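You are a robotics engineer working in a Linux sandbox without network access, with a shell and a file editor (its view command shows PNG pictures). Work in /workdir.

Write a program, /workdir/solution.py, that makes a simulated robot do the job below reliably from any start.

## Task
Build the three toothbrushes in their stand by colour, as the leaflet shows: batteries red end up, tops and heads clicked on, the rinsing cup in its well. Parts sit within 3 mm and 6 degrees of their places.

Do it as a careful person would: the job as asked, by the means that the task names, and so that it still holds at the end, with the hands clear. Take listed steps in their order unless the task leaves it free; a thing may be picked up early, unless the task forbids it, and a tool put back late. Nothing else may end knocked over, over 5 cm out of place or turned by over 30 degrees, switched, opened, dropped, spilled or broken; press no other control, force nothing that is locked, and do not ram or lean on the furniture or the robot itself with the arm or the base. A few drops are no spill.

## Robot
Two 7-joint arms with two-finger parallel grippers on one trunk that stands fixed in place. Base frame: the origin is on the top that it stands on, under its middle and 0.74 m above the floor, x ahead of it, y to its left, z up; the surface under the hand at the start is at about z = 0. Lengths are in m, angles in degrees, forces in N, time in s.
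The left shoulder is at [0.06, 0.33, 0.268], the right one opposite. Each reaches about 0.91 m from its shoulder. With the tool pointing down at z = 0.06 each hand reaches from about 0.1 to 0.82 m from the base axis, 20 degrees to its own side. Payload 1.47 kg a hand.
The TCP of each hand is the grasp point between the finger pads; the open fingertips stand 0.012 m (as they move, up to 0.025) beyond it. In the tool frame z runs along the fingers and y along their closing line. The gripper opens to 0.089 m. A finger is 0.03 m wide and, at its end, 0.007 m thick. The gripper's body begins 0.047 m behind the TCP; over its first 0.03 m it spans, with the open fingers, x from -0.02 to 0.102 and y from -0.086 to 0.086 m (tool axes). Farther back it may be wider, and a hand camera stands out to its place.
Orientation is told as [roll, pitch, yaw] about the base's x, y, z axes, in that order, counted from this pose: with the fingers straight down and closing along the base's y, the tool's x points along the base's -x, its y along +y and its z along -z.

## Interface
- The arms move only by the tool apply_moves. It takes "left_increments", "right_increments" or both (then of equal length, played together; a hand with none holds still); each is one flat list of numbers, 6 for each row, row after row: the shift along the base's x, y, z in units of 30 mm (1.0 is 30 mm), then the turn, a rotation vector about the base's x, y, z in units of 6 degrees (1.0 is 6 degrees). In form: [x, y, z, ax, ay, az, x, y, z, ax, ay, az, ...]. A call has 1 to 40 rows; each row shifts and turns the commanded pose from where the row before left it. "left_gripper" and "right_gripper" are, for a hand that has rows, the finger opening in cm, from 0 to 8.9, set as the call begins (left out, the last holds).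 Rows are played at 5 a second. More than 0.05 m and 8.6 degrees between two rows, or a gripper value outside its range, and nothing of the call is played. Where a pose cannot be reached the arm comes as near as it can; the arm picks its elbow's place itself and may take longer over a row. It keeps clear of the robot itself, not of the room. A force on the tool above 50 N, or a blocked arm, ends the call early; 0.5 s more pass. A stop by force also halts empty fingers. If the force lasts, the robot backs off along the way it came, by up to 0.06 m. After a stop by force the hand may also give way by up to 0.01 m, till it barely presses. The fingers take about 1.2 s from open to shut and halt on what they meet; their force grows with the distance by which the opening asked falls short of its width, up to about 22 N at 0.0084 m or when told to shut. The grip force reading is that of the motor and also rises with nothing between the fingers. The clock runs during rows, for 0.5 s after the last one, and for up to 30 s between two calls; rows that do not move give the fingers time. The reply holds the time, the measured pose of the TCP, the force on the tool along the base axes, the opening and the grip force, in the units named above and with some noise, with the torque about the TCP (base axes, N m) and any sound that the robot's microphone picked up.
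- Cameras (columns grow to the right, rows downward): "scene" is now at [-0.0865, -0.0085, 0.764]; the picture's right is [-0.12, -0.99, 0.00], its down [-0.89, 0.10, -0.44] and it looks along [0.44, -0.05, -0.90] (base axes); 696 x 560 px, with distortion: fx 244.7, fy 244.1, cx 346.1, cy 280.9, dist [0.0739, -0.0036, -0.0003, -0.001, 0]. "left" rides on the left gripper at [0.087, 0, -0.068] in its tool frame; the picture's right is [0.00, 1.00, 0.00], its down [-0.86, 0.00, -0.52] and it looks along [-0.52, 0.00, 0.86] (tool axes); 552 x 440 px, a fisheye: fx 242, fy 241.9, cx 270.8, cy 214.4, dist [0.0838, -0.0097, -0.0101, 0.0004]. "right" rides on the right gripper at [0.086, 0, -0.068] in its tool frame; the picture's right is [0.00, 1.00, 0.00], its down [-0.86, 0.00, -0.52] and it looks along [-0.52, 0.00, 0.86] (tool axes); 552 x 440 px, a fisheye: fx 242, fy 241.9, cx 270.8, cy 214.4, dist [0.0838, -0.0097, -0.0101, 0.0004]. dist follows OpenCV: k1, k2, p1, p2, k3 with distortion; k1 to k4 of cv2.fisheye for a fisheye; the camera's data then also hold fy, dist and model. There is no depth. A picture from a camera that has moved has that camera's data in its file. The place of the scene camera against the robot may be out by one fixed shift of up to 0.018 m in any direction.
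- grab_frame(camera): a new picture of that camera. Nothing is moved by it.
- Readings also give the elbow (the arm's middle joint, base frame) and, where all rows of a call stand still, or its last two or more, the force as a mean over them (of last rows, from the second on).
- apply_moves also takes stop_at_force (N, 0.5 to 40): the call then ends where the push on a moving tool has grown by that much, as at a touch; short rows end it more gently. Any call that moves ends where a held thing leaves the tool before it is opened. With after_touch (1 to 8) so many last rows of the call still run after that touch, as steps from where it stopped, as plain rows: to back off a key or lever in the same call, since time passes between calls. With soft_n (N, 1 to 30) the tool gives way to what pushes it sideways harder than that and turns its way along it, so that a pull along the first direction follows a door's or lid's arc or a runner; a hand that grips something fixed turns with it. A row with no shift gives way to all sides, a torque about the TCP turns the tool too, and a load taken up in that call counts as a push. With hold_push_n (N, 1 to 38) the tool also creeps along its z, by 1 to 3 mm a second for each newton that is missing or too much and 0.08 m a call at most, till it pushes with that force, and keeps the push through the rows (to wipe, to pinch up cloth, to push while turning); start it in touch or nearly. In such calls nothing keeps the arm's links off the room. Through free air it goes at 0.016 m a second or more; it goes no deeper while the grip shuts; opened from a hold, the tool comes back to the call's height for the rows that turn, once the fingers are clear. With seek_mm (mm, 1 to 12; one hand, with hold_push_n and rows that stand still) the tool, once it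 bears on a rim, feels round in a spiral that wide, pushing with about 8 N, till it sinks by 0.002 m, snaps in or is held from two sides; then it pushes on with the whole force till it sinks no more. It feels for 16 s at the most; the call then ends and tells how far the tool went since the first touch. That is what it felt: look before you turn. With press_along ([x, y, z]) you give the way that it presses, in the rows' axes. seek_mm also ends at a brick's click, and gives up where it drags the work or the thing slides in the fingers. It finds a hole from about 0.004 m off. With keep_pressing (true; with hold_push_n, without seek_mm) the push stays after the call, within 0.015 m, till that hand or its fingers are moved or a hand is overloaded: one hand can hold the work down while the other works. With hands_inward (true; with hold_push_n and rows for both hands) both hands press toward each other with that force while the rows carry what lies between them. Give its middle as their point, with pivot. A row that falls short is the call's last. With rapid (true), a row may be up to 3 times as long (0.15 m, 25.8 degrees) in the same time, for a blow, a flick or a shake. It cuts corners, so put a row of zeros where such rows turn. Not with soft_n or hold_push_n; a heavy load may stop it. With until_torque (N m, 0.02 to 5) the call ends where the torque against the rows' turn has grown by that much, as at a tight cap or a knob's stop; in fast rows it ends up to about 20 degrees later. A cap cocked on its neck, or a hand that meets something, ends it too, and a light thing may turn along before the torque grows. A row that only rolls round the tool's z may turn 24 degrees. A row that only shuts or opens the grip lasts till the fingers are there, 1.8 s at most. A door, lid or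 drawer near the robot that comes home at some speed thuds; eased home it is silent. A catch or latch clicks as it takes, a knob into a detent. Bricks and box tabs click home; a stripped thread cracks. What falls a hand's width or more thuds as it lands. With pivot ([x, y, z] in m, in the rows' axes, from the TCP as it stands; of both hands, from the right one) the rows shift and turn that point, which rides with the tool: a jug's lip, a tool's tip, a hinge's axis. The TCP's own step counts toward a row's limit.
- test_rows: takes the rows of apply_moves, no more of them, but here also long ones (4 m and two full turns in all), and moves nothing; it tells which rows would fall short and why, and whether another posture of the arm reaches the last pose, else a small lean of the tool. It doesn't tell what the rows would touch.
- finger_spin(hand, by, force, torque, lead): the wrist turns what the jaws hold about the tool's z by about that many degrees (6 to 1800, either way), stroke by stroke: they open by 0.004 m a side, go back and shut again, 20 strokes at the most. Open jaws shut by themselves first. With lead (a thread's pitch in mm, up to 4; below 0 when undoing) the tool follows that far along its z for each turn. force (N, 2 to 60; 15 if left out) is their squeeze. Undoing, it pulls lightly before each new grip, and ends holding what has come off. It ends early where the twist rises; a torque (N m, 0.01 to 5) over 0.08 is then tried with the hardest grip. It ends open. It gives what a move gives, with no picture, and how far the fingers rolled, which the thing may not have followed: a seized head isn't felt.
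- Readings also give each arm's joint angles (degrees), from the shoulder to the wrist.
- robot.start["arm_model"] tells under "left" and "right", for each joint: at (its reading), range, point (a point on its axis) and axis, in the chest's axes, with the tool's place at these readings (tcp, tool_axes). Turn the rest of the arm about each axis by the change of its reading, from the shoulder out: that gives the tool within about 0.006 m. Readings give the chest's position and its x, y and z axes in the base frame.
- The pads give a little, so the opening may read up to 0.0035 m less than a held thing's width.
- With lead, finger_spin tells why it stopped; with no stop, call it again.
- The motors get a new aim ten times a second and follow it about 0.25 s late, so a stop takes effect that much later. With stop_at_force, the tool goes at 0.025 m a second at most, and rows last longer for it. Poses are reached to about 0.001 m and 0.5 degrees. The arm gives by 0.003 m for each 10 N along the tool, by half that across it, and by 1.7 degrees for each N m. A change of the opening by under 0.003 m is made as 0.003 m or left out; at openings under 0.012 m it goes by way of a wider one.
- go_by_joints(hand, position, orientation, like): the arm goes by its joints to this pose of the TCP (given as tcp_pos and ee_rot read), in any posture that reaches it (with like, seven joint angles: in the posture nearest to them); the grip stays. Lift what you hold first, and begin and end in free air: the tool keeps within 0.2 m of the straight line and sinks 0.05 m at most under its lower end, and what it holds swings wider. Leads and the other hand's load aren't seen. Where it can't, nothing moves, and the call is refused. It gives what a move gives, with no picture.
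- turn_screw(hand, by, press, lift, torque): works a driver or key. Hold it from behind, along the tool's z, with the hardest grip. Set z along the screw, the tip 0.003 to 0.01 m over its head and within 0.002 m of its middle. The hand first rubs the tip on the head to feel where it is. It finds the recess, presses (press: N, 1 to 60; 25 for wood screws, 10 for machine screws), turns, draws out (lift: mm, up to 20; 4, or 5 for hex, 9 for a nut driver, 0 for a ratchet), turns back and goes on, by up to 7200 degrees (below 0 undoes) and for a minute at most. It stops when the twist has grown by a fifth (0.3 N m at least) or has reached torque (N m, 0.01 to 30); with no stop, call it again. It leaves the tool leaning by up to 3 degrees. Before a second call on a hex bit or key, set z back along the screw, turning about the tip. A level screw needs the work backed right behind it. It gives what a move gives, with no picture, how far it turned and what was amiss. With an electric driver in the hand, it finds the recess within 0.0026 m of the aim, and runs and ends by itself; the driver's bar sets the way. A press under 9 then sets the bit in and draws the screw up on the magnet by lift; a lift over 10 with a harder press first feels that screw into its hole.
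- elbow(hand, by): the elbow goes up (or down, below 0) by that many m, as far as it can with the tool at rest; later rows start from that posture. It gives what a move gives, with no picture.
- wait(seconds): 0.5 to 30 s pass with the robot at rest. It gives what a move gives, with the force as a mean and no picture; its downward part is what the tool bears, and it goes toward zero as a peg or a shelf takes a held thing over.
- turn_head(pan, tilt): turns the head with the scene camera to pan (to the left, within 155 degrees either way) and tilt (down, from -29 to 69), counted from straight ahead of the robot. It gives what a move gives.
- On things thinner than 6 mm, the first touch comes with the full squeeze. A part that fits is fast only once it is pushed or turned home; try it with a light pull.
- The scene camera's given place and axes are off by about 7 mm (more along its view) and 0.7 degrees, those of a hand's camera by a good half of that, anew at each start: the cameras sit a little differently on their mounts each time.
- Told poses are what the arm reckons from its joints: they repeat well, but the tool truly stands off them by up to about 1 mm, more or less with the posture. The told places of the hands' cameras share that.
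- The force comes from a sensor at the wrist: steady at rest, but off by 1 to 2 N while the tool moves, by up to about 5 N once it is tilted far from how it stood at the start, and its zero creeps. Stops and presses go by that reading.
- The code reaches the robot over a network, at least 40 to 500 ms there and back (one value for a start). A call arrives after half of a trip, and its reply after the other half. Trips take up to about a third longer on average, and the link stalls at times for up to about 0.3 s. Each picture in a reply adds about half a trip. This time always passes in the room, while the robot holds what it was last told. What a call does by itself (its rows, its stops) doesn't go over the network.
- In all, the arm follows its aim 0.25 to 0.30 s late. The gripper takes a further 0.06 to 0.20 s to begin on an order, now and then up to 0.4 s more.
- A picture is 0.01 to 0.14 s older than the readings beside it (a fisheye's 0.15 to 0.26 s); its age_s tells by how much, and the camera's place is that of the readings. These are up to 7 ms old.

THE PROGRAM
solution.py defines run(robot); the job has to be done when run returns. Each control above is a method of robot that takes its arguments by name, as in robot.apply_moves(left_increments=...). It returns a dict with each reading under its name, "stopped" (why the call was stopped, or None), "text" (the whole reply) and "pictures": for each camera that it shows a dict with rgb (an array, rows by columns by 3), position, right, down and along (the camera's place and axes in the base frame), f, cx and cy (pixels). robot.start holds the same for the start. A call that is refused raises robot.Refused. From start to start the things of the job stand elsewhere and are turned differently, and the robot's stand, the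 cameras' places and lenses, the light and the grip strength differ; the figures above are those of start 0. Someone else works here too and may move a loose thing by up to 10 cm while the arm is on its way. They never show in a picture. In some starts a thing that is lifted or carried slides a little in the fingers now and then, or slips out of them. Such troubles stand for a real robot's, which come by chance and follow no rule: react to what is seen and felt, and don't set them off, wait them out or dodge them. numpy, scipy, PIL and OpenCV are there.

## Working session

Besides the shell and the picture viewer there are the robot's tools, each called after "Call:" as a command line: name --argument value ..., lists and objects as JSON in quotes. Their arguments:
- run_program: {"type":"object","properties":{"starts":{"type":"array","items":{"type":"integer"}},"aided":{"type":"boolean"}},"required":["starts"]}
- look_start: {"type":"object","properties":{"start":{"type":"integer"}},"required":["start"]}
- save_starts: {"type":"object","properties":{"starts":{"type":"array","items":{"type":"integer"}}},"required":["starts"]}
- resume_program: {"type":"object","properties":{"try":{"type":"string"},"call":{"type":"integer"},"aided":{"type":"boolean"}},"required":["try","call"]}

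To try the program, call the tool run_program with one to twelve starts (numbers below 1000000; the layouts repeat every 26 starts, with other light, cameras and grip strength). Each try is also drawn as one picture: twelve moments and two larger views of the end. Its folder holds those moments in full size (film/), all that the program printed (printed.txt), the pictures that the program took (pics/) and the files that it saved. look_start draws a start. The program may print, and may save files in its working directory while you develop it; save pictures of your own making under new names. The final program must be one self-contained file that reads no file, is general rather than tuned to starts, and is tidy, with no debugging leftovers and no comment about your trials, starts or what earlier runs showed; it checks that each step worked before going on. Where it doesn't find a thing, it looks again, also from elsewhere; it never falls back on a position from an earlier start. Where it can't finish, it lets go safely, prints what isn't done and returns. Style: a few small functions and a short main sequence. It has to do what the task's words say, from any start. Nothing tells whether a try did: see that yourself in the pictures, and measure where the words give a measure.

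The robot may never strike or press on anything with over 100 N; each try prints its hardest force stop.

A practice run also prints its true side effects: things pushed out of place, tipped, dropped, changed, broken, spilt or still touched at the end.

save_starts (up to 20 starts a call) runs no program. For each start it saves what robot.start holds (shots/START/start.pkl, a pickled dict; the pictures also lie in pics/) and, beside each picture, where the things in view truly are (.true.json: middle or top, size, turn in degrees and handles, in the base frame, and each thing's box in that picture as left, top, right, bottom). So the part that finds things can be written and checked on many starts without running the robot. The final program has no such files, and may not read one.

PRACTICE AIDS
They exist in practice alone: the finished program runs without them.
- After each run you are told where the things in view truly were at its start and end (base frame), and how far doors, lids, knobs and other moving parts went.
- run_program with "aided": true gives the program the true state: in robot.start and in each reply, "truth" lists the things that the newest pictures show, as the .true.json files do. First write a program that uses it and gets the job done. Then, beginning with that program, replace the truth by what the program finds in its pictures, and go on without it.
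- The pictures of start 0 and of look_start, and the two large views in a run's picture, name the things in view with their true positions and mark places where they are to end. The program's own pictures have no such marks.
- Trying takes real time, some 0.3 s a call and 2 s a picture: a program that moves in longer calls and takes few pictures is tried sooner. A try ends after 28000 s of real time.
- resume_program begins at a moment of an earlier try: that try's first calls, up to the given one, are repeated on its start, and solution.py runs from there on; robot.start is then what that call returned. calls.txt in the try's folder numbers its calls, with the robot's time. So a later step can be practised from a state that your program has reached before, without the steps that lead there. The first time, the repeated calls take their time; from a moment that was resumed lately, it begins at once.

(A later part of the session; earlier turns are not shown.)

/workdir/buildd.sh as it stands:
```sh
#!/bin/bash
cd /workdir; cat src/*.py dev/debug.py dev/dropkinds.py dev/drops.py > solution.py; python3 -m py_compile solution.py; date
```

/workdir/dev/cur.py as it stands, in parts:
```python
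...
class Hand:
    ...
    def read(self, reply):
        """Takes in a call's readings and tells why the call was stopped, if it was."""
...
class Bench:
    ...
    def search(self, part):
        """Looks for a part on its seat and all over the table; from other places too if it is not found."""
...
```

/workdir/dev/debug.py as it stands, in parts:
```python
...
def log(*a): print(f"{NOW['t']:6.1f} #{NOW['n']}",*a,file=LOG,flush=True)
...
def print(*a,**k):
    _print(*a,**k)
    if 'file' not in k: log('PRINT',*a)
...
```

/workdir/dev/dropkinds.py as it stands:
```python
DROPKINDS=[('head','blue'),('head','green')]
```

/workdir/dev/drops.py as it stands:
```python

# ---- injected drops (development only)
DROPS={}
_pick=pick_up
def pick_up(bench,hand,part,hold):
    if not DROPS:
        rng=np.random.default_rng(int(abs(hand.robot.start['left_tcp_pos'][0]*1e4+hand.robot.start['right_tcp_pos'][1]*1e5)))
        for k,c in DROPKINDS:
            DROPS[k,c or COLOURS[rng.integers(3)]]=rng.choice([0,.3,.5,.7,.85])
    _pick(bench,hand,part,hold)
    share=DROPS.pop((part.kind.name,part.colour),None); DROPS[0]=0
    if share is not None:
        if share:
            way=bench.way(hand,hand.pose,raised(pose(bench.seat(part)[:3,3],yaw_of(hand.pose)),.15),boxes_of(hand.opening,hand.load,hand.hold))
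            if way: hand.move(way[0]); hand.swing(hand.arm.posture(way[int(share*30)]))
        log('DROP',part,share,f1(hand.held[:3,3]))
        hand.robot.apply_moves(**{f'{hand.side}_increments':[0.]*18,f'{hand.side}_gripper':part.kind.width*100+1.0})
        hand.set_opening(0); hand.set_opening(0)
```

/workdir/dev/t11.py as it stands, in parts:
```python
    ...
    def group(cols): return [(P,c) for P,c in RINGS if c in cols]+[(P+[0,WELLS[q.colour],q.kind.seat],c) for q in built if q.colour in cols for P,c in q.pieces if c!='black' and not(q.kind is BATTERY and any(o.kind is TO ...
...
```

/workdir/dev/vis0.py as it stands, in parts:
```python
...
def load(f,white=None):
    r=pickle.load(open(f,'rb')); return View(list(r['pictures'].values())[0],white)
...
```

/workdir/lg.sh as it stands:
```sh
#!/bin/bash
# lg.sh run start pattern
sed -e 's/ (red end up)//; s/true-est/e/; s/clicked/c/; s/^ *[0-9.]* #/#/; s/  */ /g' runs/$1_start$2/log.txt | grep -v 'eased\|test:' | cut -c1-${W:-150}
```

Call:
run_program --starts '[2023,2014,2015,2010,2004,2018]' --aided true

```text
start 2023: the program ran to its end; ended at 2006 s after 1108 calls; force stops 0; side effects: none; picture: runs/049_start2023/film.png
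truly, at the start (base frame, m): toothbrush stand middle [0.235, -0.046, 0.015], turned 106.0 degrees; rinsing cup middle [0.264, -0.375, 0.041], turned 64.0 degrees; blue brush grip middle [0.428, 0.286, 0.037], turned 15.0 degrees; battery middle [0.375, -0.126, 0.025], turned -95.0 degrees; pink brush grip middle [0.487, 0.164, 0.037], turned 138.0 degrees; battery middle [0.388, -0.027, 0.025], turned 152.0 degrees; green brush grip middle [0.308, 0.388, 0.037], turned 119.0 degrees; battery middle [0.364, 0.081, 0.025], turned -160.0 degrees; blue motor top middle [0.415, 0.169, 0.037], turned -50.0 degrees; blue brush head middle [0.473, -0.304, 0.054], turned -98.0 degrees; pink motor top middle [0.452, 0.073, 0.014], turned -145.0 degrees; pink brush head middle [0.466, -0.354, 0.054], turned -98.0 degrees; green motor top middle [0.324, 0.237, 0.014], turned 1.0 degrees; green brush head middle [0.48, -0.255, 0.054], turned -98.0 degrees; leaflet middle [0.639, -0.028, 0.133], turned -85.0 degrees; parts block middle [0.447, -0.301, 0.016], turned -98.0 degrees
truly, at the end (base frame, m): toothbrush stand middle [0.235, -0.046, 0.015], turned 106.0 degrees; rinsing cup middle [0.207, 0.041, 0.051], turned 140.0 degrees; blue brush grip middle [0.257, -0.14, 0.047], turned -45.0 degrees; pink brush grip middle [0.241, -0.082, 0.047], turned 91.0 degrees; green brush grip middle [0.224, -0.025, 0.047], turned 45.0 degrees; blue motor top middle [0.257, -0.14, 0.113], turned 104.0 degrees; blue brush head middle [0.258, -0.14, 0.171], turned 106.0 degrees; pink motor top middle [0.241, -0.082, 0.113], turned 105.0 degrees; pink brush head middle [0.242, -0.082, 0.171], turned 104.0 degrees; green motor top middle [0.224, -0.025, 0.113], turned 105.0 degrees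; green brush head middle [0.226, -0.024, 0.171], turned 106.0 degrees; parts block middle [0.446, -0.301, 0.016], turned -98.0 degrees
the right hand did not get where it was going; looking again
the blue head slipped out of the fingers; looking again
the pink head slipped out of the fingers; looking again
the green head slipped out of the fingers; looking again
the green head slipped out of the fingers; looking again
the green head slipped out of the fingers; looking again
the toothbrushes are built and the cup is in its well

start 2014: the program ran to its end; ended at 1637 s after 938 calls; force stops 0; side effects: none; picture: runs/049_start2014/film.png
truly, at the start (base frame, m): toothbrush stand middle [0.381, -0.057, 0.015], turned 38.0 degrees; rinsing cup middle [0.237, -0.445, 0.041], turned -162.0 degrees; blue brush grip middle [0.223, 0.291, 0.037], turned 79.0 degrees; battery middle [0.175, -0.256, 0.025], turned -58.0 degrees; pink brush grip middle [0.556, 0.252, 0.037], turned 97.0 degrees; battery middle [0.234, -0.333, 0.025], turned 112.0 degrees; green brush grip middle [0.457, 0.23, 0.037], turned 97.0 degrees; battery middle [0.333, -0.267, 0.025], turned 4.0 degrees; blue motor top middle [0.384, 0.359, 0.014], turned 129.0 degrees; blue brush head middle [0.473, -0.31, 0.054], turned -101.0 degrees; pink motor top middle [0.403, 0.165, 0.014], turned 97.0 degrees; pink brush head middle [0.464, -0.359, 0.054], turned -101.0 degrees; green motor top middle [0.293, 0.223, 0.014], turned -51.0 degrees; green brush head middle [0.482, -0.261, 0.054], turned -101.0 degrees; parts block middle [0.447, -0.305, 0.016], turned -101.0 degrees; leaflet middle [0.655, -0.064, 0.133], turned -84.0 degrees
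truly, at the end (base frame, m): toothbrush stand middle [0.381, -0.057, 0.015], turned 38.0 degrees; rinsing cup middle [0.449, 0.003, 0.051], turned -79.0 degrees; blue brush grip middle [0.302, -0.113, 0.047], turned 103.0 degrees; pink brush grip middle [0.349, -0.077, 0.047], turned 46.0 degrees; green brush grip middle [0.396, -0.039, 0.047], turned 62.0 degrees; blue motor top middle [0.302, -0.113, 0.113], turned 38.0 degrees; blue brush head middle [0.303, -0.114, 0.171], turned 39.0 degrees; pink motor top middle [0.349, -0.077, 0.113], turned 39.0 degrees; pink brush head middle [0.35, -0.078, 0.171], turned 36.0 degrees; green motor top middle [0.396, -0.039, 0.113], turned 38.0 degrees; green brush head middle [0.397, -0.04, 0.171], turned 40.0 degrees; parts block middle [0.444, -0.305, 0.016], turned -102.0 degrees
the blue head slipped out of the fingers; looking again
the pink head slipped out of the fingers; looking again
the green head slipped out of the fingers; looking again
the toothbrushes are built and the cup is in its well

start 2015: the program ran to its end; ended at 1746 s after 917 calls; force stops 0; side effects: none; picture: runs/049_start2015/film.png
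truly, at the start (base frame, m): toothbrush stand middle [0.231, -0.013, 0.015], turned -164.0 degrees; blue brush grip middle [0.384, 0.176, 0.037], turned -74.0 degrees; battery middle [0.187, -0.127, 0.025], turned 129.0 degrees; pink brush grip middle [0.403, 0.328, 0.037], turned 44.0 degrees; battery middle [0.386, -0.47, 0.025], turned 18.0 degrees; green brush grip middle [0.482, -0.125, 0.037], turned -173.0 degrees; battery middle [0.221, -0.389, 0.025], turned -31.0 degrees; blue motor top middle [0.483, 0.259, 0.014], turned 3.0 degrees; blue brush head middle [0.473, -0.287, 0.054], turned -95.0 degrees; pink motor top middle [0.461, 0.077, 0.014], turned -4.0 degrees; pink brush head middle [0.468, -0.337, 0.054], turned -95.0 degrees; green motor top middle [0.297, 0.167, 0.014], turned 62.0 degrees; green brush head middle [0.477, -0.237, 0.054], turned -95.0 degrees; parts block middle [0.447, -0.285, 0.016], turned -95.0 degrees; leaflet middle [0.653, -0.157, 0.133], turned -97.0 degrees
truly, at the end (base frame, m): toothbrush stand middle [0.231, -0.013, 0.015], turned -164.0 degrees; rinsing cup middle [0.146, -0.043, 0.051], turned -130.0 degrees; blue brush grip middle [0.326, 0.011, 0.047], turned -105.0 degrees; pink brush grip middle [0.269, -0.006, 0.047], turned -14.0 degrees; green brush grip middle [0.211, -0.024, 0.047], turned -141.0 degrees; blue motor top middle [0.326, 0.011, 0.113], turned -164.0 degrees; blue brush head middle [0.326, 0.012, 0.171], turned -164.0 degrees; pink motor top middle [0.269, -0.006, 0.113], turned -162.0 degrees; pink brush head middle [0.268, -0.005, 0.171], turned -163.0 degrees; green motor top middle [0.211, -0.024, 0.113], turned -162.0 degrees; green brush head middle [0.211, -0.023, 0.171],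 turned -164.0 degrees; parts block middle [0.445, -0.287, 0.016], turned -95.0 degrees
the blue head slipped out of the fingers; looking again
the pink head slipped out of the fingers; looking again
the green head slipped out of the fingers; looking again
the toothbrushes are built and the cup is in its well

start 2010: the program ran to its end; ended at 1809 s after 1008 calls; force stops 0; side effects: none; picture: runs/049_start2010/film.png
truly, at the start (base frame, m): toothbrush stand middle [0.226, 0.132, 0.015], turned 140.0 degrees; rinsing cup middle [0.336, -0.335, 0.041], turned -131.0 degrees; blue brush grip middle [0.335, 0.304, 0.037], turned -108.0 degrees; battery middle [0.125, -0.179, 0.025], turned 115.0 degrees; pink brush grip middle [0.497, 0.326, 0.037], turned 91.0 degrees; battery middle [0.521, -0.064, 0.025], turned -38.0 degrees; green brush grip middle [0.232, 0.499, 0.037], turned -99.0 degrees; battery middle [0.406, 0.051, 0.025], turned 66.0 degrees; blue motor top middle [0.48, 0.404, 0.014], turned 138.0 degrees; blue brush head middle [0.408, -0.183, 0.054], turned -99.0 degrees; pink motor top middle [0.446, 0.233, 0.014], turned 105.0 degrees; pink brush head middle [0.4, -0.232, 0.054], turned -99.0 degrees; green motor top middle [0.361, 0.383, 0.014], turned -116.0 degrees; green brush head middle [0.416, -0.133, 0.054], turned -99.0 degrees; leaflet middle [0.66, 0.115, 0.133], turned -90.0 degrees; parts block middle [0.382, -0.178, 0.016], turned -99.0 degrees
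truly, at the end (base frame, m): toothbrush stand middle [0.226, 0.132, 0.015], turned 140.0 degrees; rinsing cup middle [0.154, 0.188, 0.051], turned 97.0 degrees; blue brush grip middle [0.298, 0.066, 0.047], turned -149.0 degrees; pink brush grip middle [0.252, 0.105, 0.047], turned 35.0 degrees; green brush grip middle [0.207, 0.144, 0.047], turned 162.0 degrees; blue motor top middle [0.298, 0.066, 0.113], turned 140.0 degrees; blue brush head middle [0.299, 0.067, 0.171], turned 140.0 degrees; pink motor top middle [0.252, 0.105, 0.113], turned 138.0 degrees; pink brush head middle [0.253, 0.107, 0.171], turned 140.0 degrees; green motor top middle [0.207, 0.144, 0.113], turned 140.0 degrees; green brush head middle [0.208, 0.145, 0.171], turned 140.0 degrees
the blue head slipped out of the fingers; looking again
the pink head slipped out of the fingers; looking again
the green head slipped out of the fingers; looking again
the fingers met something on their way down to the green head; looking again
the toothbrushes are built and the cup is in its well

start 2004: the program ran to its end; ended at 1867 s after 979 calls; force stops 0; side effects: none; picture: runs/049_start2004/film.png
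truly, at the start (base frame, m): toothbrush stand middle [0.307, 0.04, 0.015], turned 91.0 degrees; rinsing cup middle [0.135, -0.432, 0.041], turned 21.0 degrees; blue brush grip middle [0.123, 0.075, 0.037], turned 117.0 degrees; battery middle [0.344, -0.205, 0.025], turned 149.0 degrees; pink brush grip middle [0.14, 0.178, 0.037], turned -168.0 degrees; battery middle [0.426, -0.143, 0.025], turned -54.0 degrees; green brush grip middle [0.181, 0.24, 0.037], turned -175.0 degrees; battery middle [0.54, -0.363, 0.025], turned 17.0 degrees; blue motor top middle [0.394, 0.363, 0.014], turned -65.0 degrees; blue brush head middle [0.448, -0.364, 0.054], turned -66.0 degrees; pink motor top middle [0.472, -0.041, 0.014], turned -127.0 degrees; pink brush head middle [0.468, -0.41, 0.054], turned -66.0 degrees; green motor top middle [0.429, 0.111, 0.014], turned 73.0 degrees; green brush head middle [0.428, -0.318, 0.054], turned -66.0 degrees; parts block middle [0.424, -0.375, 0.016], turned -66.0 degrees; leaflet middle [0.641, -0.112, 0.133], turned -87.0 degrees
truly, at the end (base frame, m): toothbrush stand middle [0.307, 0.04, 0.015], turned 91.0 degrees; rinsing cup middle [0.302, 0.13, 0.051], turned 124.0 degrees; blue brush grip middle [0.303, -0.057, 0.047], turned 133.0 degrees; pink brush grip middle [0.303, 0.002, 0.047], turned -166.0 degrees; green brush grip middle [0.303, 0.062, 0.047], turned 155.0 degrees; blue motor top middle [0.303, -0.057, 0.113], turned 91.0 degrees; blue brush head middle [0.305, -0.057, 0.171], turned 91.0 degrees; pink motor top middle [0.303, 0.002, 0.113], turned 91.0 degrees; pink brush head middle [0.305, 0.002, 0.171], turned 92.0 degrees; green motor top middle [0.303, 0.062, 0.113], turned 92.0 degrees; green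 brush head middle [0.304, 0.063, 0.171], turned 90.0 degrees; parts block middle [0.421, -0.372, 0.016], turned -65.0 degrees
the right hand did not get where it was going; looking again
the pink head slipped out of the fingers; looking again
the pink head has slid in the fingers and may have turned; looking again
the pink head has slid in the fingers and may have turned; looking again
the green head slipped out of the fingers; looking again
the toothbrushes are built and the cup is in its well

start 2018: the program ran to its end; ended at 2231 s after 1190 calls; force stops 0; side effects: none; picture: runs/049_start2018/film.png
truly, at the start (base frame, m): toothbrush stand middle [0.231, 0.001, 0.015], turned 79.0 degrees; rinsing cup middle [0.356, -0.326, 0.041], turned 28.0 degrees; blue brush grip middle [0.303, 0.208, 0.037], turned -24.0 degrees; battery middle [0.432, 0.054, 0.025], turned 115.0 degrees; pink brush grip middle [0.156, 0.404, 0.037], turned -43.0 degrees; battery middle [0.393, 0.115, 0.025], turned 28.0 degrees; green brush grip middle [0.346, 0.082, 0.037], turned -56.0 degrees; battery middle [0.301, -0.242, 0.025], turned 83.0 degrees; blue motor top middle [0.371, 0.364, 0.014], turned 84.0 degrees; blue brush head middle [0.504, -0.227, 0.054], turned -94.0 degrees; pink motor top middle [0.52, 0.135, 0.014], turned -96.0 degrees; pink brush head middle [0.501, -0.277, 0.054], turned -94.0 degrees; green motor top middle [0.487, 0.298, 0.014], turned -89.0 degrees; green brush head middle [0.508, -0.178, 0.054], turned -94.0 degrees; parts block middle [0.478, -0.226, 0.016], turned -94.0 degrees; leaflet middle [0.665, -0.018, 0.133], turned -88.0 degrees
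truly, at the end (base frame, m): toothbrush stand middle [0.231, 0.001, 0.015], turned 79.0 degrees; rinsing cup middle [0.243, 0.091, 0.051], turned 89.0 degrees; blue brush grip middle [0.208, -0.094, 0.047], turned -82.0 degrees; pink brush grip middle [0.219, -0.034, 0.047], turned -25.0 degrees; green brush grip middle [0.231, 0.024, 0.047], turned -37.0 degrees; blue motor top middle [0.208, -0.094, 0.113], turned 79.0 degrees; blue brush head middle [0.21, -0.094, 0.171], turned 81.0 degrees; pink motor top middle [0.219, -0.034, 0.113], turned 79.0 degrees; pink brush head middle [0.221, -0.035, 0.171], turned 79.0 degrees; green motor top middle [0.231, 0.024, 0.113], turned 79.0 degrees; green brush head middle [0.232, 0.024, 0.171], turned 79.0 degrees
the blue top slipped out of the fingers; looking again
the blue top slipped out of the fingers; looking again
the blue top is not where it was; looking again
the blue head slipped out of the fingers; looking again
the pink head slipped out of the fingers; looking again
the pink head has slid in the fingers and may have turned; looking again
the green head slipped out of the fingers; looking again
the toothbrushes are built and the cup is in its well
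```

```bash
cd /workdir && cat runs/049_start*/log.txt | grep WEIGHT | awk '{k=$5; w=$NF; n[k]++; s[k]+=w; q[k]+=w*w; if(w>m[k])m[k]=w} END{for(k in n) printf "%s n %d mean %.2f sd %.2f max %.2f\n",k,n[k],s[k]/n[k],sqrt(q[k]/n[k]-(s[k]/n[k])^2),m[k]}'; for s in 2023 2014 2015 2010 2004 2018; do echo "== $s"; ./lg.sh 049 $s | grep -E "PRINT|PLAN blue head|DROP blue|txt.*(block|stop)" | grep -v "as asked" | cut -c1-140 | head -12; done; ./lg.sh 049 2023 | grep -B6 "did not get"; ./lg.sh 049 2004 | grep -B6 "did not get"
```

```text
battery n 18 mean 0.37 sd 0.21 max 0.90
cup n 7 mean 0.47 sd 0.09 max 0.60
top n 40 mean 0.36 sd 0.28 max 0.90
head n 60 mean 0.19 sd 0.17 max 0.60
grip n 18 mean 0.36 sd 0.18 max 0.70
== 2023
#442 PLAN blue head right cost 8.1 from (47.5 -30.6 6.2) tw 12 p -0 to (25.8 -14.3 17.8) tw -152 p -0
#452 PRINT the right hand did not get where it was going; looking again
#454 PLAN blue head right cost 0.3 from (47.3 -31.5 13.6) tw 10 p 0 to (56.0 -40.0 4.4) tw 22 p 0
#504 PLAN blue head right cost 0.8 from (56.0 -40.0 4.4) tw 22 p -0 to (25.8 -14.1 17.8) tw -152 p -0
#515 txt: heard: thud | stopped (right hand): the held thing left the tool; the commanded pose is now the measured one
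#515 PRINT the blue head slipped out of the fingers; looking again
#566 PLAN blue head right cost 2.8 from (57.7 -29.0 3.1) tw -6 p 17 to (56.6 -43.0 3.2) tw 117 p 20
#585 PLAN blue head right cost 3.9 from (55.7 -44.4 3.2) tw 89 p -40 to (42.8 -45.9 3.4) tw 67 p 50
#613 PLAN blue head right cost 0.5 from (44.0 -48.0 4.4) tw -142 p -0 to (25.8 -14.1 17.8) tw 28 p -0
#661 PRINT the pink head slipped out of the fingers; looking again
#790 PRINT the green head slipped out of the fingers; looking again
#850 txt: stopped in row 5 (right hand): the held thing left the tool; the commanded pose is now the measured one
== 2014
#133 txt: the left tool went since the first touch: [-0.0002, 0.0017, -0.0172] | stopped in row 14 (left hand): it sank and bears again, or 
#452 PLAN blue head right cost 7.4 from (47.4 -31.0 6.2) tw 14 p -0 to (30.0 -11.3 17.8) tw -86 p -0
#462 DROP blue head
#465 PRINT the blue head slipped out of the fingers; looking again
#513 PLAN blue head right cost 6.5 from (47.8 -30.0 7.7) tw 15 p -0 to (20.0 -4.0 5.9) tw -56 p -0
#542 PLAN blue head right cost 0.1 from (20.0 -4.0 4.4) tw -55 p -0 to (30.1 -11.4 17.8) tw -86 p -0
#595 PRINT the pink head slipped out of the fingers; looking again
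#740 PRINT the green head slipped out of the fingers; looking again
#938 PRINT the toothbrushes are built and the cup is in its well
== 2015
#477 PLAN blue head right cost 7.5 from (47.5 -28.9 6.2) tw 11 p -0 to (32.6 0.9 17.8) tw 125 p -0
#487 DROP blue head
#490 PRINT the blue head slipped out of the fingers; looking again
#538 PLAN blue head right cost 6.7 from (47.4 -30.1 7.7) tw 9 p -0 to (44.0 4.0 5.9) tw 104 p -0
#567 PLAN blue head left cost 0.0 from (44.0 4.0 4.4) tw -22 p -0 to (32.7 1.0 17.8) tw -23 p -0
#620 PRINT the pink head slipped out of the fingers; looking again
#720 PRINT the green head slipped out of the fingers; looking again
#917 PRINT the toothbrushes are built and the cup is in its well
== 2010
#444 PLAN blue head right cost 7.8 from (41.1 -18.1 6.2) tw -147 p -0 to (30.0 6.8 17.8) tw 9 p -0
#454 DROP blue head
#457 PRINT the blue head slipped out of the fingers; looking again
#505 PLAN blue head right cost 6.8 from (41.6 -17.0 7.7) tw 32 p -0 to (40.0 0.0 5.9) tw 134 p -0
#534 PLAN blue head left cost 0.1 from (40.0 -0.0 4.4) tw -47 p -0 to (30.0 6.8 17.8) tw -83 p -0
#582 PRINT the pink head slipped out of the fingers; looking again
#737 PRINT the green head slipped out of the fingers; looking again
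#799 PRINT the fingers met something on their way down to the green head; looking again
#1008 PRINT the toothbrushes are built and the cup is in its well
== 2004
#440 PLAN blue head right cost 7.5 from (44.9 -36.2 6.2) tw -29 p -0 to (30.4 -5.6 17.8) tw -132 p -0
#450 PRINT the right hand did not get where it was going; looking again
#452 PLAN blue head right cost 0.4 from (44.6 -35.3 13.6) tw -28 p -0 to (44.0 -19.9 4.5) tw -41 p -0
#502 PLAN blue head right cost 0.2 from (43.9 -20.1 4.4) tw -40 p -0 to (30.4 -5.6 17.8) tw -132 p -0
#554 PRINT the pink head slipped out of the fingers; looking again
#617 PRINT the pink head has slid in the fingers and may have turned; looking again
#693 PRINT the pink head has slid in the fingers and may have turned; looking again
#718 PRINT the green head slipped out of the fingers; looking again
#979 PRINT the toothbrushes are built and the cup is in its well
== 2018
#294 txt: stopped in row 2 (left hand): the held thing left the tool; the commanded pose is now the measured one
#294 PRINT the blue top slipped out of the fingers; looking again
#376 txt: stopped (left hand): the held thing left the tool; the commanded pose is now the measured one
#376 PRINT the blue top slipped out of the fingers; looking again
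#454 PRINT the blue top is not where it was; looking again
#697 PLAN blue head right cost 7.5 from (50.4 -22.8 6.2) tw 17 p -0 to (20.7 -9.5 17.8) tw -111 p -0
#707 DROP blue head
#710 PRINT the blue head slipped out of the fingers; looking again
#758 PLAN blue head right cost 7.2 from (50.2 -21.7 7.7) tw 18 p -0 to (36.0 -8.0 5.9) tw -110 p -0
#787 PLAN blue head right cost 0.0 from (36.0 -8.0 4.4) tw 71 p -0 to (20.7 -9.4 17.8) tw 69 p -0
#841 PRINT the pink head slipped out of the fingers; looking again
#937 PRINT the pink head has slid in the fingers and may have turned; looking again
#430 seated green top 0.95 0.99 (226.1 -26.7 76.2) e (-2.1 2.7 -0.2) tilt 0 dyaw -1
#441 relocated green top 0.79 (226.1 -26.5 76.0) e (-2.1 2.5 0.0) tilt 0 dyaw -0
#441 faced green top 0.92 (226.1 -26.5 76.0) e (-2.1 2.5 0.0) tilt 0 dyaw 0
#442 PLAN blue head right cost 8.1 from (47.5 -30.6 6.2) tw 12 p -0 to (25.8 -14.3 17.8) tw -152 p -0
#447 relocated blue head 0.91 (475.1 -305.7 18.0) e (0.4 1.4 -0.5) tilt 0 dyaw 0
#451 WEIGHT blue head o 13.6 w 0.30
#452 PRINT the right hand did not get where it was going; looking again
#429 seated green top 0.95 1.00 (303.0 64.3 75.9) e (-1.0 -1.3 0.1) tilt 0 dyaw 0
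#439 relocated green top 0.78 (303.6 64.2 76.0) e (-1.6 -1.2 0.0) tilt 0 dyaw 0
#439 faced green top 0.90 (303.6 64.2 76.0) e (-1.6 -1.2 0.0) tilt 0 dyaw -0
#440 PLAN blue head right cost 7.5 from (44.9 -36.2 6.2) tw -29 p -0 to (30.4 -5.6 17.8) tw -132 p -0
#445 relocated blue head 0.92 (449.3 -361.8 18.0) e (1.0 -1.2 -0.5) tilt 0 dyaw 0
#449 WEIGHT blue head o 13.1 w 0.30
#450 PRINT the right hand did not get where it was going; looking again
```

```bash
cd /workdir && cat > dev/t49.py <<'EOF'
import glob,re,pickle,numpy as np,os
out=[]
for d in sorted(glob.glob('runs/0[2-4]*_start*')):
    if not os.path.exists(d+'/log.txt') or not os.path.exists(d+'/record.pkl'): continue
    L=open(d+'/log.txt').read().split('\n')
    try: S=pickle.load(open(d+'/record.pkl','rb'))['stand']
    except Exception: continue
    if S is None: continue
    for i,l in enumerate(L):
        if 'PRINT' in l and 'slipped out' in l and not any('DROP' in x for x in L[max(0,i-4):i]):
            name=re.search(r'the (\w+ \w+)',l).group(1)
            plan=[x for x in L[:i] if 'PLAN' in x][-1]
            rel=[x for x in L[:i] if 'relocated' in x][-1]
            dt=float(l.split()[0])-float(rel.split()[0]); dn=int(l.split()[1][1:])-int(rel.split()[1][1:])
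            nxt=next((x for x in L[i:] if 'relocated '+name in x),None)
            if nxt:
                p=np.array(re.search(r'\(([-\d. ]+)\) true|\(([-\d. ]+)\) *$',nxt).group(0).split(')')[0][1:].split(),float)/1e3
                q=(np.linalg.inv(S)@np.r_[p,1])[:3]
                dist=np.hypot(max(-.052-q[0],q[0]-.043,0),max(-.1685-q[1],q[1]-.094,0))
                out.append((d[5:],name,round(dt),dn,round(dist*100),round(p[2]*1e3)))
            else: out.append((d[5:],name,round(dt),dn,None,None))
print(len(out))
for o in out: print(*o,end=' | ')
EOF
python3 dev/t49.py
```

```text
51
024_start13 pink top 12 6 10 0 | 025_start15 pink battery 10 4 23 0 | 025_start15 green battery 10 4 35 7 | 026_start27 green top 10 4 21 0 | 026_start32 blue top 13 6 25 0 | 030_start48 blue top 9 4 22 16 | 030_start48 green top 10 4 21 0 | 031_start46 blue head 11 4 5 8 | 031_start57 pink head 10 4 21 18 | 031_start60 blue top 10 5 36 16 | 032_start59 blue top 13 4 40 16 | 033_start57 blue top 19 7 40 16 | 033_start59 green top 12 4 0 16 | 033_start59 green top 13 4 0 46 | 033_start65 yellow cup 17 6 14 23 | 033_start66 green top 16 5 15 16 | 034_start57 blue battery 14 4 8 0 | 034_start69 green top 12 4 27 16 | 034_start71 pink top 12 4 13 0 | 034_start71 pink head 13 4 28 8 | 034_start71 pink head 13 5 36 7 | 035_start26 blue top 15 6 25 0 | 035_start26 green top 12 5 21 16 | 035_start47 blue grip 14 5 26 15 | 035_start47 green top 13 4 18 16 | 035_start48 green top 13 4 21 0 | 035_start59 blue battery 13 5 11 0 | 035_start59 pink battery 14 5 4 0 | 035_start59 pink top 13 4 11 0 | 035_start65 blue battery 16 7 12 7 | 035_start65 pink top 12 4 9 16 | 035_start70 pink grip 14 6 2 15 | 035_start70 pink top 16 6 32 0 | 035_start71 pink top 12 4 14 16 | 037_start47 green top 13 4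 16 0 | 037_start72 blue top 14 4 36 16 | 037_start72 blue top 13 4 37 16 | 041_start1001 green top 12 4 5 16 | 041_start1001 green top 17 7 11 16 | 041_start1007 blue top 14 4 28 0 | 041_start1007 green top 20 7 35 0 | 042_start138 blue top 14 5 35 16 | 042_start149 pink top 14 5 18 16 | 046_start2019 blue grip 17 8 31 15 | 046_start2023 blue grip 14 5 27 0 | 046_start2023 pink top 17 8 18 0 | 049_start2018 blue top 16 5 21 16 | 049_start2018 blue top 19 7 22 16 | 049_start2023 blue head 18 6 28 8 | 049_start2023 green head 13 4 17 27 | 049_start2023 green head 14 4 10 8 | 
```

```bash
cd /workdir && echo "DROPKINDS=[('grip',None),('battery',None),('top',None),('cup','yellow')]" > dev/dropkinds.py && ./buildd.sh
```

```text
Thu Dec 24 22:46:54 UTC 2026
```

Call:
run_program --starts '[2002,2007,2021,2025,2013,2017,2011,2022]' --aided true

```text
start 2002: the program ran to its end; ended at 2073 s after 975 calls; force stops 0; side effects: none; picture: runs/050_start2002/film.png
truly, at the start (base frame, m): toothbrush stand middle [0.217, 0.034, 0.015], turned -28.0 degrees; rinsing cup middle [0.231, -0.31, 0.041], turned 156.0 degrees; blue brush grip middle [0.46, 0.051, 0.037], turned 73.0 degrees; battery middle [0.287, -0.246, 0.025], turned -157.0 degrees; pink brush grip middle [0.343, 0.182, 0.037], turned 94.0 degrees; battery middle [0.354, -0.301, 0.025], turned 146.0 degrees; green brush grip middle [0.393, 0.086, 0.037], turned 117.0 degrees; battery middle [0.543, -0.172, 0.025], turned 138.0 degrees; blue motor top middle [0.285, 0.333, 0.014], turned -86.0 degrees; blue brush head middle [0.4, -0.176, 0.054], turned -89.0 degrees; pink motor top middle [0.456, 0.188, 0.014], turned -146.0 degrees; pink brush head middle [0.4, -0.226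, 0.054], turned -89.0 degrees; green motor top middle [0.382, 0.363, 0.014], turned 50.0 degrees; green brush head middle [0.399, -0.126, 0.054], turned -89.0 degrees; parts block middle [0.373, -0.177, 0.016], turned -89.0 degrees; leaflet middle [0.653, 0.074, 0.133], turned -89.0 degrees
truly, at the end (base frame, m): toothbrush stand middle [0.217, 0.034, 0.015], turned -28.0 degrees; rinsing cup middle [0.299, -0.004, 0.051], turned -67.0 degrees; blue brush grip middle [0.132, 0.083, 0.047], turned 31.0 degrees; pink brush grip middle [0.185, 0.055, 0.047], turned 33.0 degrees; green brush grip middle [0.238, 0.027, 0.047], turned 90.0 degrees; blue motor top middle [0.132, 0.083, 0.113], turned -27.0 degrees; blue brush head middle [0.131, 0.081, 0.171], turned -27.0 degrees; pink motor top middle [0.185, 0.055, 0.113], turned -26.0 degrees; pink brush head middle [0.184, 0.054, 0.171], turned -27.0 degrees; green motor top middle [0.238, 0.027, 0.113], turned -28.0 degrees; green brush head middle [0.237, 0.026, 0.171], turned -27.0 degrees
the pink grip slipped out of the fingers; looking again
the blue battery (red end up) slipped out of the fingers; looking again
the pink top slipped out of the fingers; looking again
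the yellow cup slipped out of the fingers; looking again
the toothbrushes are built and the cup is in its well

start 2007: the program ran to its end; ended at 2249 s after 1174 calls; force stops 0; side effects: none; picture: runs/050_start2007/film.png
truly, at the start (base frame, m): toothbrush stand middle [0.229, -0.038, 0.015], turned -16.0 degrees; rinsing cup middle [0.166, -0.3, 0.041], turned 88.0 degrees; blue brush grip middle [0.457, 0.004, 0.037], turned 162.0 degrees; battery middle [0.183, -0.159, 0.025], turned -144.0 degrees; pink brush grip middle [0.237, 0.178, 0.037], turned 49.0 degrees; battery middle [0.288, -0.226, 0.025], turned 99.0 degrees; green brush grip middle [0.318, 0.1, 0.037], turned 51.0 degrees; battery middle [0.453, -0.075, 0.025], turned 23.0 degrees; blue motor top middle [0.286, 0.329, 0.014], turned -83.0 degrees; blue brush head middle [0.427, -0.258, 0.054], turned -83.0 degrees; pink motor top middle [0.434, 0.171, 0.014], turned 144.0 degrees; pink brush head middle [0.433, -0.307, 0.054], turned -83.0 degrees; green motor top middle [0.508, 0.244, 0.014], turned 97.0 degrees; green brush head middle [0.42, -0.208, 0.054], turned -83.0 degrees; parts block middle [0.4, -0.261, 0.016], turned -83.0 degrees; leaflet middle [0.666, 0.045, 0.133], turned -91.0 degrees
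truly, at the end (base frame, m): toothbrush stand middle [0.229, -0.038, 0.015], turned -16.0 degrees; rinsing cup middle [0.318, -0.059, 0.051], turned -11.0 degrees; blue brush grip middle [0.137, -0.007, 0.047], turned -177.0 degrees; pink brush grip middle [0.194, -0.023, 0.047], turned 18.0 degrees; green brush grip middle [0.253, -0.04, 0.047], turned 50.0 degrees; blue motor top middle [0.137, -0.007, 0.113], turned -16.0 degrees; blue brush head middle [0.136, -0.008, 0.171], turned -15.0 degrees; pink motor top middle [0.194, -0.023, 0.113], turned -16.0 degrees; pink brush head middle [0.194, -0.025, 0.171], turned -16.0 degrees; green motor top middle [0.253, -0.04, 0.113], turned -16.0 degrees; green brush head middle [0.252, -0.041, 0.171], turned -16.0 degrees; parts block middle [0.4, -0.261, 0.016], turned -83.0 degrees
the blue grip slipped out of the fingers; looking again
the green battery (red end up) slipped out of the fingers; looking again
no hand can get at the green battery (red end up); looking again
the pink top slipped out of the fingers; looking again
the blue head has slid in the fingers and may have turned; looking again
the yellow cup slipped out of the fingers; looking again
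the toothbrushes are built and the cup is in its well

start 2021: the program ran to its end; ended at 2252 s after 1185 calls; force stops 0; side effects: none; picture: runs/050_start2021/film.png
truly, at the start (base frame, m): toothbrush stand middle [0.273, 0.11, 0.015], turned 134.0 degrees; rinsing cup middle [0.135, -0.193, 0.041], turned 158.0 degrees; blue brush grip middle [0.453, 0.239, 0.037], turned -173.0 degrees; battery middle [0.292, -0.084, 0.025], turned -147.0 degrees; pink brush grip middle [0.192, 0.379, 0.037], turned -141.0 degrees; battery middle [0.238, -0.059, 0.025], turned -41.0 degrees; green brush grip middle [0.285, 0.316, 0.037], turned 105.0 degrees; battery middle [0.339, -0.292, 0.025], turned -5.0 degrees; blue motor top middle [0.416, 0.482, 0.014], turned -61.0 degrees; blue brush head middle [0.497, -0.168, 0.054], turned -96.0 degrees; pink motor top middle [0.391, 0.302, 0.014], turned 179.0 degrees; pink brush head middle [0.492, -0.218, 0.054], turned -96.0 degrees; green motor top middle [0.438, 0.415, 0.014], turned 89.0 degrees; green brush head middle [0.503, -0.119, 0.054], turned -96.0 degrees; parts block middle [0.471, -0.166, 0.016], turned -96.0 degrees; leaflet middle [0.66, 0.094, 0.133], turned -91.0 degrees
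truly, at the end (base frame, m): toothbrush stand middle [0.273, 0.11, 0.015], turned 134.0 degrees; rinsing cup middle [0.208, 0.173, 0.051], turned 40.0 degrees; blue brush grip middle [0.338, 0.037, 0.047], turned 156.0 degrees; pink brush grip middle [0.296, 0.081, 0.047], turned 156.0 degrees; green brush grip middle [0.254, 0.123, 0.047], turned 66.0 degrees; blue motor top middle [0.338, 0.037, 0.113], turned 134.0 degrees; blue brush head middle [0.339, 0.039, 0.171], turned 134.0 degrees; pink motor top middle [0.296, 0.081, 0.113], turned 134.0 degrees; pink brush head middle [0.297, 0.082, 0.171], turned 134.0 degrees; green motor top middle [0.254, 0.123, 0.113], turned 134.0 degrees; green brush head middle [0.256, 0.124, 0.171], turned 135.0 degrees
the green grip slipped out of the fingers; looking again
the green battery (red end up) slipped out of the fingers; looking again
the green battery (red end up) is nowhere to be seen; looking again
the green battery (red end up) is nowhere to be seen; looking again
the green battery (red end up) is nowhere to be seen; looking again
the pink top slipped out of the fingers; looking again
the yellow cup slipped out of the fingers; looking again
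the toothbrushes are built and the cup is in its well

start 2025: the program ran to its end; ended at 2006 s after 1144 calls; force stops 0; side effects: none; picture: runs/050_start2025/film.png
truly, at the start (base frame, m): toothbrush stand middle [0.198, -0.153, 0.015], turned 4.0 degrees; rinsing cup middle [0.408, -0.525, 0.041], turned 22.0 degrees; blue brush grip middle [0.276, 0.052, 0.037], turned -27.0 degrees; battery middle [0.299, -0.024, 0.025], turned 134.0 degrees; pink brush grip middle [0.388, 0.195, 0.037], turned -95.0 degrees; battery middle [0.417, -0.449, 0.025], turned 26.0 degrees; green brush grip middle [0.383, 0.148, 0.037], turned 84.0 degrees; battery middle [0.318, -0.243, 0.025], turned 70.0 degrees; blue motor top middle [0.278, 0.273, 0.014], turned -147.0 degrees; blue brush head middle [0.469, -0.272, 0.054], turned -72.0 degrees; pink motor top middle [0.452, 0.104, 0.014], turned 107.0 degrees; pink brush head middle [0.485, -0.319, 0.054], turned -72.0 degrees; green motor top middle [0.146, 0.1, 0.014], turned -41.0 degrees; green brush head middle [0.454, -0.224, 0.054], turned -72.0 degrees; parts block middle [0.444, -0.28, 0.016], turned -72.0 degrees; leaflet middle [0.653, -0.066, 0.133], turned -87.0 degrees
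truly, at the end (base frame, m): toothbrush stand middle [0.198, -0.153, 0.015], turned 4.0 degrees; rinsing cup middle [0.288, -0.143, 0.051], turned 64.0 degrees; blue brush grip middle [0.1, -0.156, 0.047], turned -8.0 degrees; pink brush grip middle [0.16, -0.151, 0.047], turned 168.0 degrees; green brush grip middle [0.221, -0.147, 0.047], turned 73.0 degrees; blue motor top middle [0.1, -0.156, 0.113], turned 4.0 degrees; blue brush head middle [0.1, -0.157, 0.171], turned 4.0 degrees; pink motor top middle [0.16, -0.151, 0.113], turned 6.0 degrees; pink brush head middle [0.16, -0.153, 0.171], turned 3.0 degrees; green motor top middle [0.221, -0.147, 0.113], turned 4.0 degrees; green brush head middle [0.221, -0.149, 0.171], turned 4.0 degrees; parts block middle [0.444, -0.281, 0.016], turned -73.0 degrees
the pink grip slipped out of the fingers; looking again
the pink grip slipped out of the fingers; looking again
the blue battery (red end up) slipped out of the fingers; looking again
the green top slipped out of the fingers; looking again
the yellow cup slipped out of the fingers; looking again
the toothbrushes are built and the cup is in its well

start 2013: the program ran to its end; ended at 2085 s after 1120 calls; force stops 0; side effects: none; picture: runs/050_start2013/film.png
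truly, at the start (base frame, m): toothbrush stand middle [0.281, 0.05, 0.015], turned -92.0 degrees; rinsing cup middle [0.275, -0.369, 0.041], turned 103.0 degrees; blue brush grip middle [0.195, 0.449, 0.037], turned -114.0 degrees; battery middle [0.173, 0.072, 0.025], turned -38.0 degrees; pink brush grip middle [0.162, 0.218, 0.037], turned -139.0 degrees; battery middle [0.437, -0.042, 0.025], turned 150.0 degrees; green brush grip middle [0.442, 0.121, 0.037], turned -166.0 degrees; battery middle [0.104, -0.091, 0.025], turned -175.0 degrees; blue motor top middle [0.401, 0.42, 0.014], turned -30.0 degrees; blue brush head middle [0.32, -0.207, 0.054], turned -106.0 degrees; pink motor top middle [0.434, 0.227, 0.014], turned -175.0 degrees; pink brush head middle [0.307, -0.255, 0.054], turned -106.0 degrees; green motor top middle [0.41, 0.327, 0.014], turned -4.0 degrees; green brush head middle [0.334, -0.159, 0.054], turned -106.0 degrees; parts block middle [0.295, -0.2, 0.016], turned -106.0 degrees; leaflet middle [0.619, 0.124, 0.133], turned -93.0 degrees
truly, at the end (base frame, m): toothbrush stand middle [0.281, 0.05, 0.015], turned -92.0 degrees; rinsing cup middle [0.282, -0.04, 0.051], turned 68.0 degrees; blue brush grip middle [0.288, 0.148, 0.047], turned 170.0 degrees; pink brush grip middle [0.287, 0.087, 0.047], turned -162.0 degrees; green brush grip middle [0.284, 0.028, 0.047], turned 163.0 degrees; blue motor top middle [0.288, 0.148, 0.113], turned -92.0 degrees; blue brush head middle [0.287, 0.148, 0.171], turned -92.0 degrees; pink motor top middle [0.287, 0.087, 0.113], turned -93.0 degrees; pink brush head middle [0.285, 0.087, 0.171], turned -92.0 degrees; green motor top middle [0.284, 0.028, 0.113], turned -92.0 degrees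; green brush head middle [0.283, 0.028, 0.171], turned -92.0 degrees; parts block middle [0.295, -0.199, 0.016], turned -106.0 degrees
the pink grip slipped out of the fingers; looking again
the green battery (red end up) slipped out of the fingers; looking again
the fingers did not close on the pink top; looking again
the pink top slipped out of the fingers; looking again
the yellow cup slipped out of the fingers; looking again
the toothbrushes are built and the cup is in its well

start 2017: the program ran to its end; ended at 2395 s after 1332 calls; force stops 0; side effects: pressed on hk east with the arm or base; picture: runs/050_start2017/film.png
truly, at the start (base frame, m): toothbrush stand middle [0.298, 0.16, 0.015], turned 117.0 degrees; rinsing cup middle [0.187, -0.115, 0.041], turned -82.0 degrees; blue brush grip middle [0.461, 0.307, 0.037], turned -172.0 degrees; battery middle [0.431, 0.236, 0.025], turned -32.0 degrees; pink brush grip middle [0.149, 0.474, 0.037], turned 108.0 degrees; battery middle [0.43, -0.303, 0.025], turned -74.0 degrees; green brush grip middle [0.448, 0.118, 0.037], turned 117.0 degrees; battery middle [0.199, -0.173, 0.025], turned -126.0 degrees; blue motor top middle [0.394, 0.466, 0.014], turned -144.0 degrees; blue brush head middle [0.423, -0.15, 0.054], turned -107.0 degrees; pink motor top middle [0.374, 0.346, 0.014], turned -164.0 degrees; pink brush head middle [0.408, -0.198, 0.054], turned -107.0 degrees; green motor top middle [0.275, 0.422, 0.014], turned -22.0 degrees; green brush head middle [0.437, -0.102, 0.054], turned -107.0 degrees; leaflet middle [0.609, 0.114, 0.133], turned -91.0 degrees; parts block middle [0.398, -0.143, 0.016], turned -107.0 degrees
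truly, at the end (base frame, m): toothbrush stand middle [0.298, 0.16, 0.015], turned 117.0 degrees; rinsing cup middle [0.136, -0.236, 0.027], turned 99.0 degrees; blue brush grip middle [0.338, 0.071, 0.047], turned -157.0 degrees; pink brush grip middle [0.311, 0.125, 0.047], turned -1.0 degrees; green brush grip middle [0.284, 0.178, 0.047], turned 100.0 degrees; blue motor top middle [0.338, 0.071, 0.113], turned 116.0 degrees; blue brush head middle [0.339, 0.072, 0.171], turned 117.0 degrees; pink motor top middle [0.311, 0.125, 0.113], turned 116.0 degrees; pink brush head middle [0.312, 0.126, 0.171], turned 117.0 degrees; green motor top middle [0.284, 0.178, 0.113], turned 115.0 degrees; green brush head middle [0.285, 0.179, 0.171], turned 117.0 degrees
the blue grip slipped out of the fingers; looking again
the pink battery (red end up) slipped out of the fingers; looking again
the pink battery (red end up) does not go in; looking again
the pink top slipped out of the fingers; looking again
the fingers did not close on the green top; looking again
the yellow cup slipped out of the fingers; looking again
the right arm was stopped on its way; looking again
the right arm was stopped on its way; looking again
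the right arm was stopped on its way; looking again
the right arm was stopped on its way; looking again
the right arm was stopped on its way; looking again
the right arm was stopped on its way; looking again
the right arm was stopped on its way; looking again
the right arm was stopped on its way; looking again
giving up: the yellow cup cannot be built in
not done: yellow cup

start 2011: the program ran to its end; ended at 980 s after 602 calls; force stops 0; side effects: none; picture: runs/050_start2011/film.png
truly, at the start (base frame, m): toothbrush stand middle [0.262, -0.031, 0.015], turned 75.0 degrees; rinsing cup middle [0.272, -0.414, 0.041], turned -2.0 degrees; blue brush grip middle [0.531, 0.315, 0.037], turned -97.0 degrees; battery middle [0.425, -0.067, 0.025], turned 137.0 degrees; pink brush grip middle [0.206, 0.33, 0.037], turned 64.0 degrees; battery middle [0.385, -0.063, 0.025], turned -168.0 degrees; green brush grip middle [0.402, 0.322, 0.037], turned -40.0 degrees; battery middle [0.42, -0.01, 0.025], turned -89.0 degrees; blue motor top middle [0.607, 0.305, 0.014], turned -27.0 degrees; blue brush head middle [0.482, -0.241, 0.054], turned -101.0 degrees; pink motor top middle [0.418, 0.173, 0.014], turned -138.0 degrees; pink brush head middle [0.472, -0.29, 0.054], turned -101.0 degrees; green motor top middle [0.437, 0.265, 0.014], turned 178.0 degrees; green brush head middle [0.491, -0.192, 0.054], turned -101.0 degrees; parts block middle [0.456, -0.236, 0.016], turned -101.0 degrees; leaflet middle [0.672, 0.028, 0.133], turned -92.0 degrees
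truly, at the end (base frame, m): toothbrush stand middle [0.262, -0.031, 0.015], turned 75.0 degrees; rinsing cup middle [0.272, -0.414, 0.041], turned -2.0 degrees; blue brush grip middle [0.572, 0.244, 0.015], turned -17.0 degrees; battery middle [0.425, -0.067, 0.025], turned 137.0 degrees; pink brush grip middle [0.247, -0.066, 0.047], turned 34.0 degrees; battery middle [0.385, -0.063, 0.025], turned -168.0 degrees; green brush grip middle [0.264, -0.008, 0.047], turned -101.0 degrees; battery middle [0.42, -0.01, 0.025], turned -89.0 degrees; blue motor top middle [0.607, 0.305, 0.014], turned -27.0 degrees; blue brush head middle [0.482, -0.241, 0.054], turned -101.0 degrees; pink motor top middle [0.419, 0.171, 0.014], turned -73.0 degrees; pink brush head middle [0.472, -0.29, 0.054], turned -101.0 degrees; green motor top middle [0.433, 0.235, 0.014], turned -99.0 degrees; green brush head middle [0.491, -0.192, 0.054], turned -101.0 degrees; parts block middle [0.456, -0.236, 0.016], turned -101.0 degrees
the blue grip slipped out of the fingers; looking again
no hand can get at the blue grip; looking again
no hand can get at the blue grip; looking again
the blue grip is nowhere to be seen; looking again
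the blue grip is not where it was; looking again
no hand can get at the blue grip; looking again
the blue grip is nowhere to be seen; looking again
the blue grip is not where it was; looking again
no hand can get at the blue grip; looking again
giving up: the blue grip cannot be built in
not done: blue grip, blue battery (red end up), pink battery (red end up), green battery (red end up), blue top, pink top, green top, blue head, pink head, green head, yellow cup

start 2022: the program ran to its end; ended at 2004 s after 985 calls; force stops 0; side effects: none; picture: runs/050_start2022/film.png
truly, at the start (base frame, m): toothbrush stand middle [0.248, 0.046, 0.015], turned 42.0 degrees; rinsing cup middle [0.175, -0.365, 0.041], turned -96.0 degrees; blue brush grip middle [0.569, 0.23, 0.037], turned 58.0 degrees; battery middle [0.38, -0.223, 0.025], turned -81.0 degrees; pink brush grip middle [0.386, 0.335, 0.037], turned -107.0 degrees; battery middle [0.318, -0.233, 0.025], turned -76.0 degrees; green brush grip middle [0.289, 0.225, 0.037], turned -71.0 degrees; battery middle [0.278, -0.308, 0.025], turned -137.0 degrees; blue motor top middle [0.368, 0.446, 0.014], turned -74.0 degrees; blue brush head middle [0.463, -0.197, 0.054], turned -68.0 degrees; pink motor top middle [0.459, 0.083, 0.014], turned -173.0 degrees; pink brush head middle [0.481, -0.244, 0.054], turned -68.0 degrees; green motor top middle [0.472, 0.226, 0.014], turned 163.0 degrees; green brush head middle [0.444, -0.151, 0.054], turned -68.0 degrees; parts block middle [0.438, -0.207, 0.016], turned -68.0 degrees; leaflet middle [0.672, -0.048, 0.133], turned -88.0 degrees
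truly, at the end (base frame, m): toothbrush stand middle [0.248, 0.046, 0.015], turned 42.0 degrees; rinsing cup middle [0.313, 0.11, 0.051], turned 60.0 degrees; blue brush grip middle [0.173, -0.016, 0.047], turned -48.0 degrees; pink brush grip middle [0.218, 0.025, 0.047], turned -169.0 degrees; green brush grip middle [0.263, 0.065, 0.047], turned -104.0 degrees; blue motor top middle [0.173, -0.016, 0.113], turned 43.0 degrees; blue brush head middle [0.174, -0.017, 0.171], turned 42.0 degrees; pink motor top middle [0.218, 0.025, 0.113], turned 42.0 degrees; pink brush head middle [0.219, 0.024, 0.171], turned 42.0 degrees; green motor top middle [0.263, 0.065, 0.113], turned 42.0 degrees; green brush head middle [0.264, 0.064, 0.171], turned 42.0 degrees; parts block middle [0.437, -0.206, 0.016], turned -68.0 degrees
the blue grip slipped out of the fingers; looking again
the pink battery (red end up) slipped out of the fingers; looking again
the blue top slipped out of the fingers; looking again
the yellow cup slipped out of the fingers; looking again
the toothbrushes are built and the cup is in its well
```

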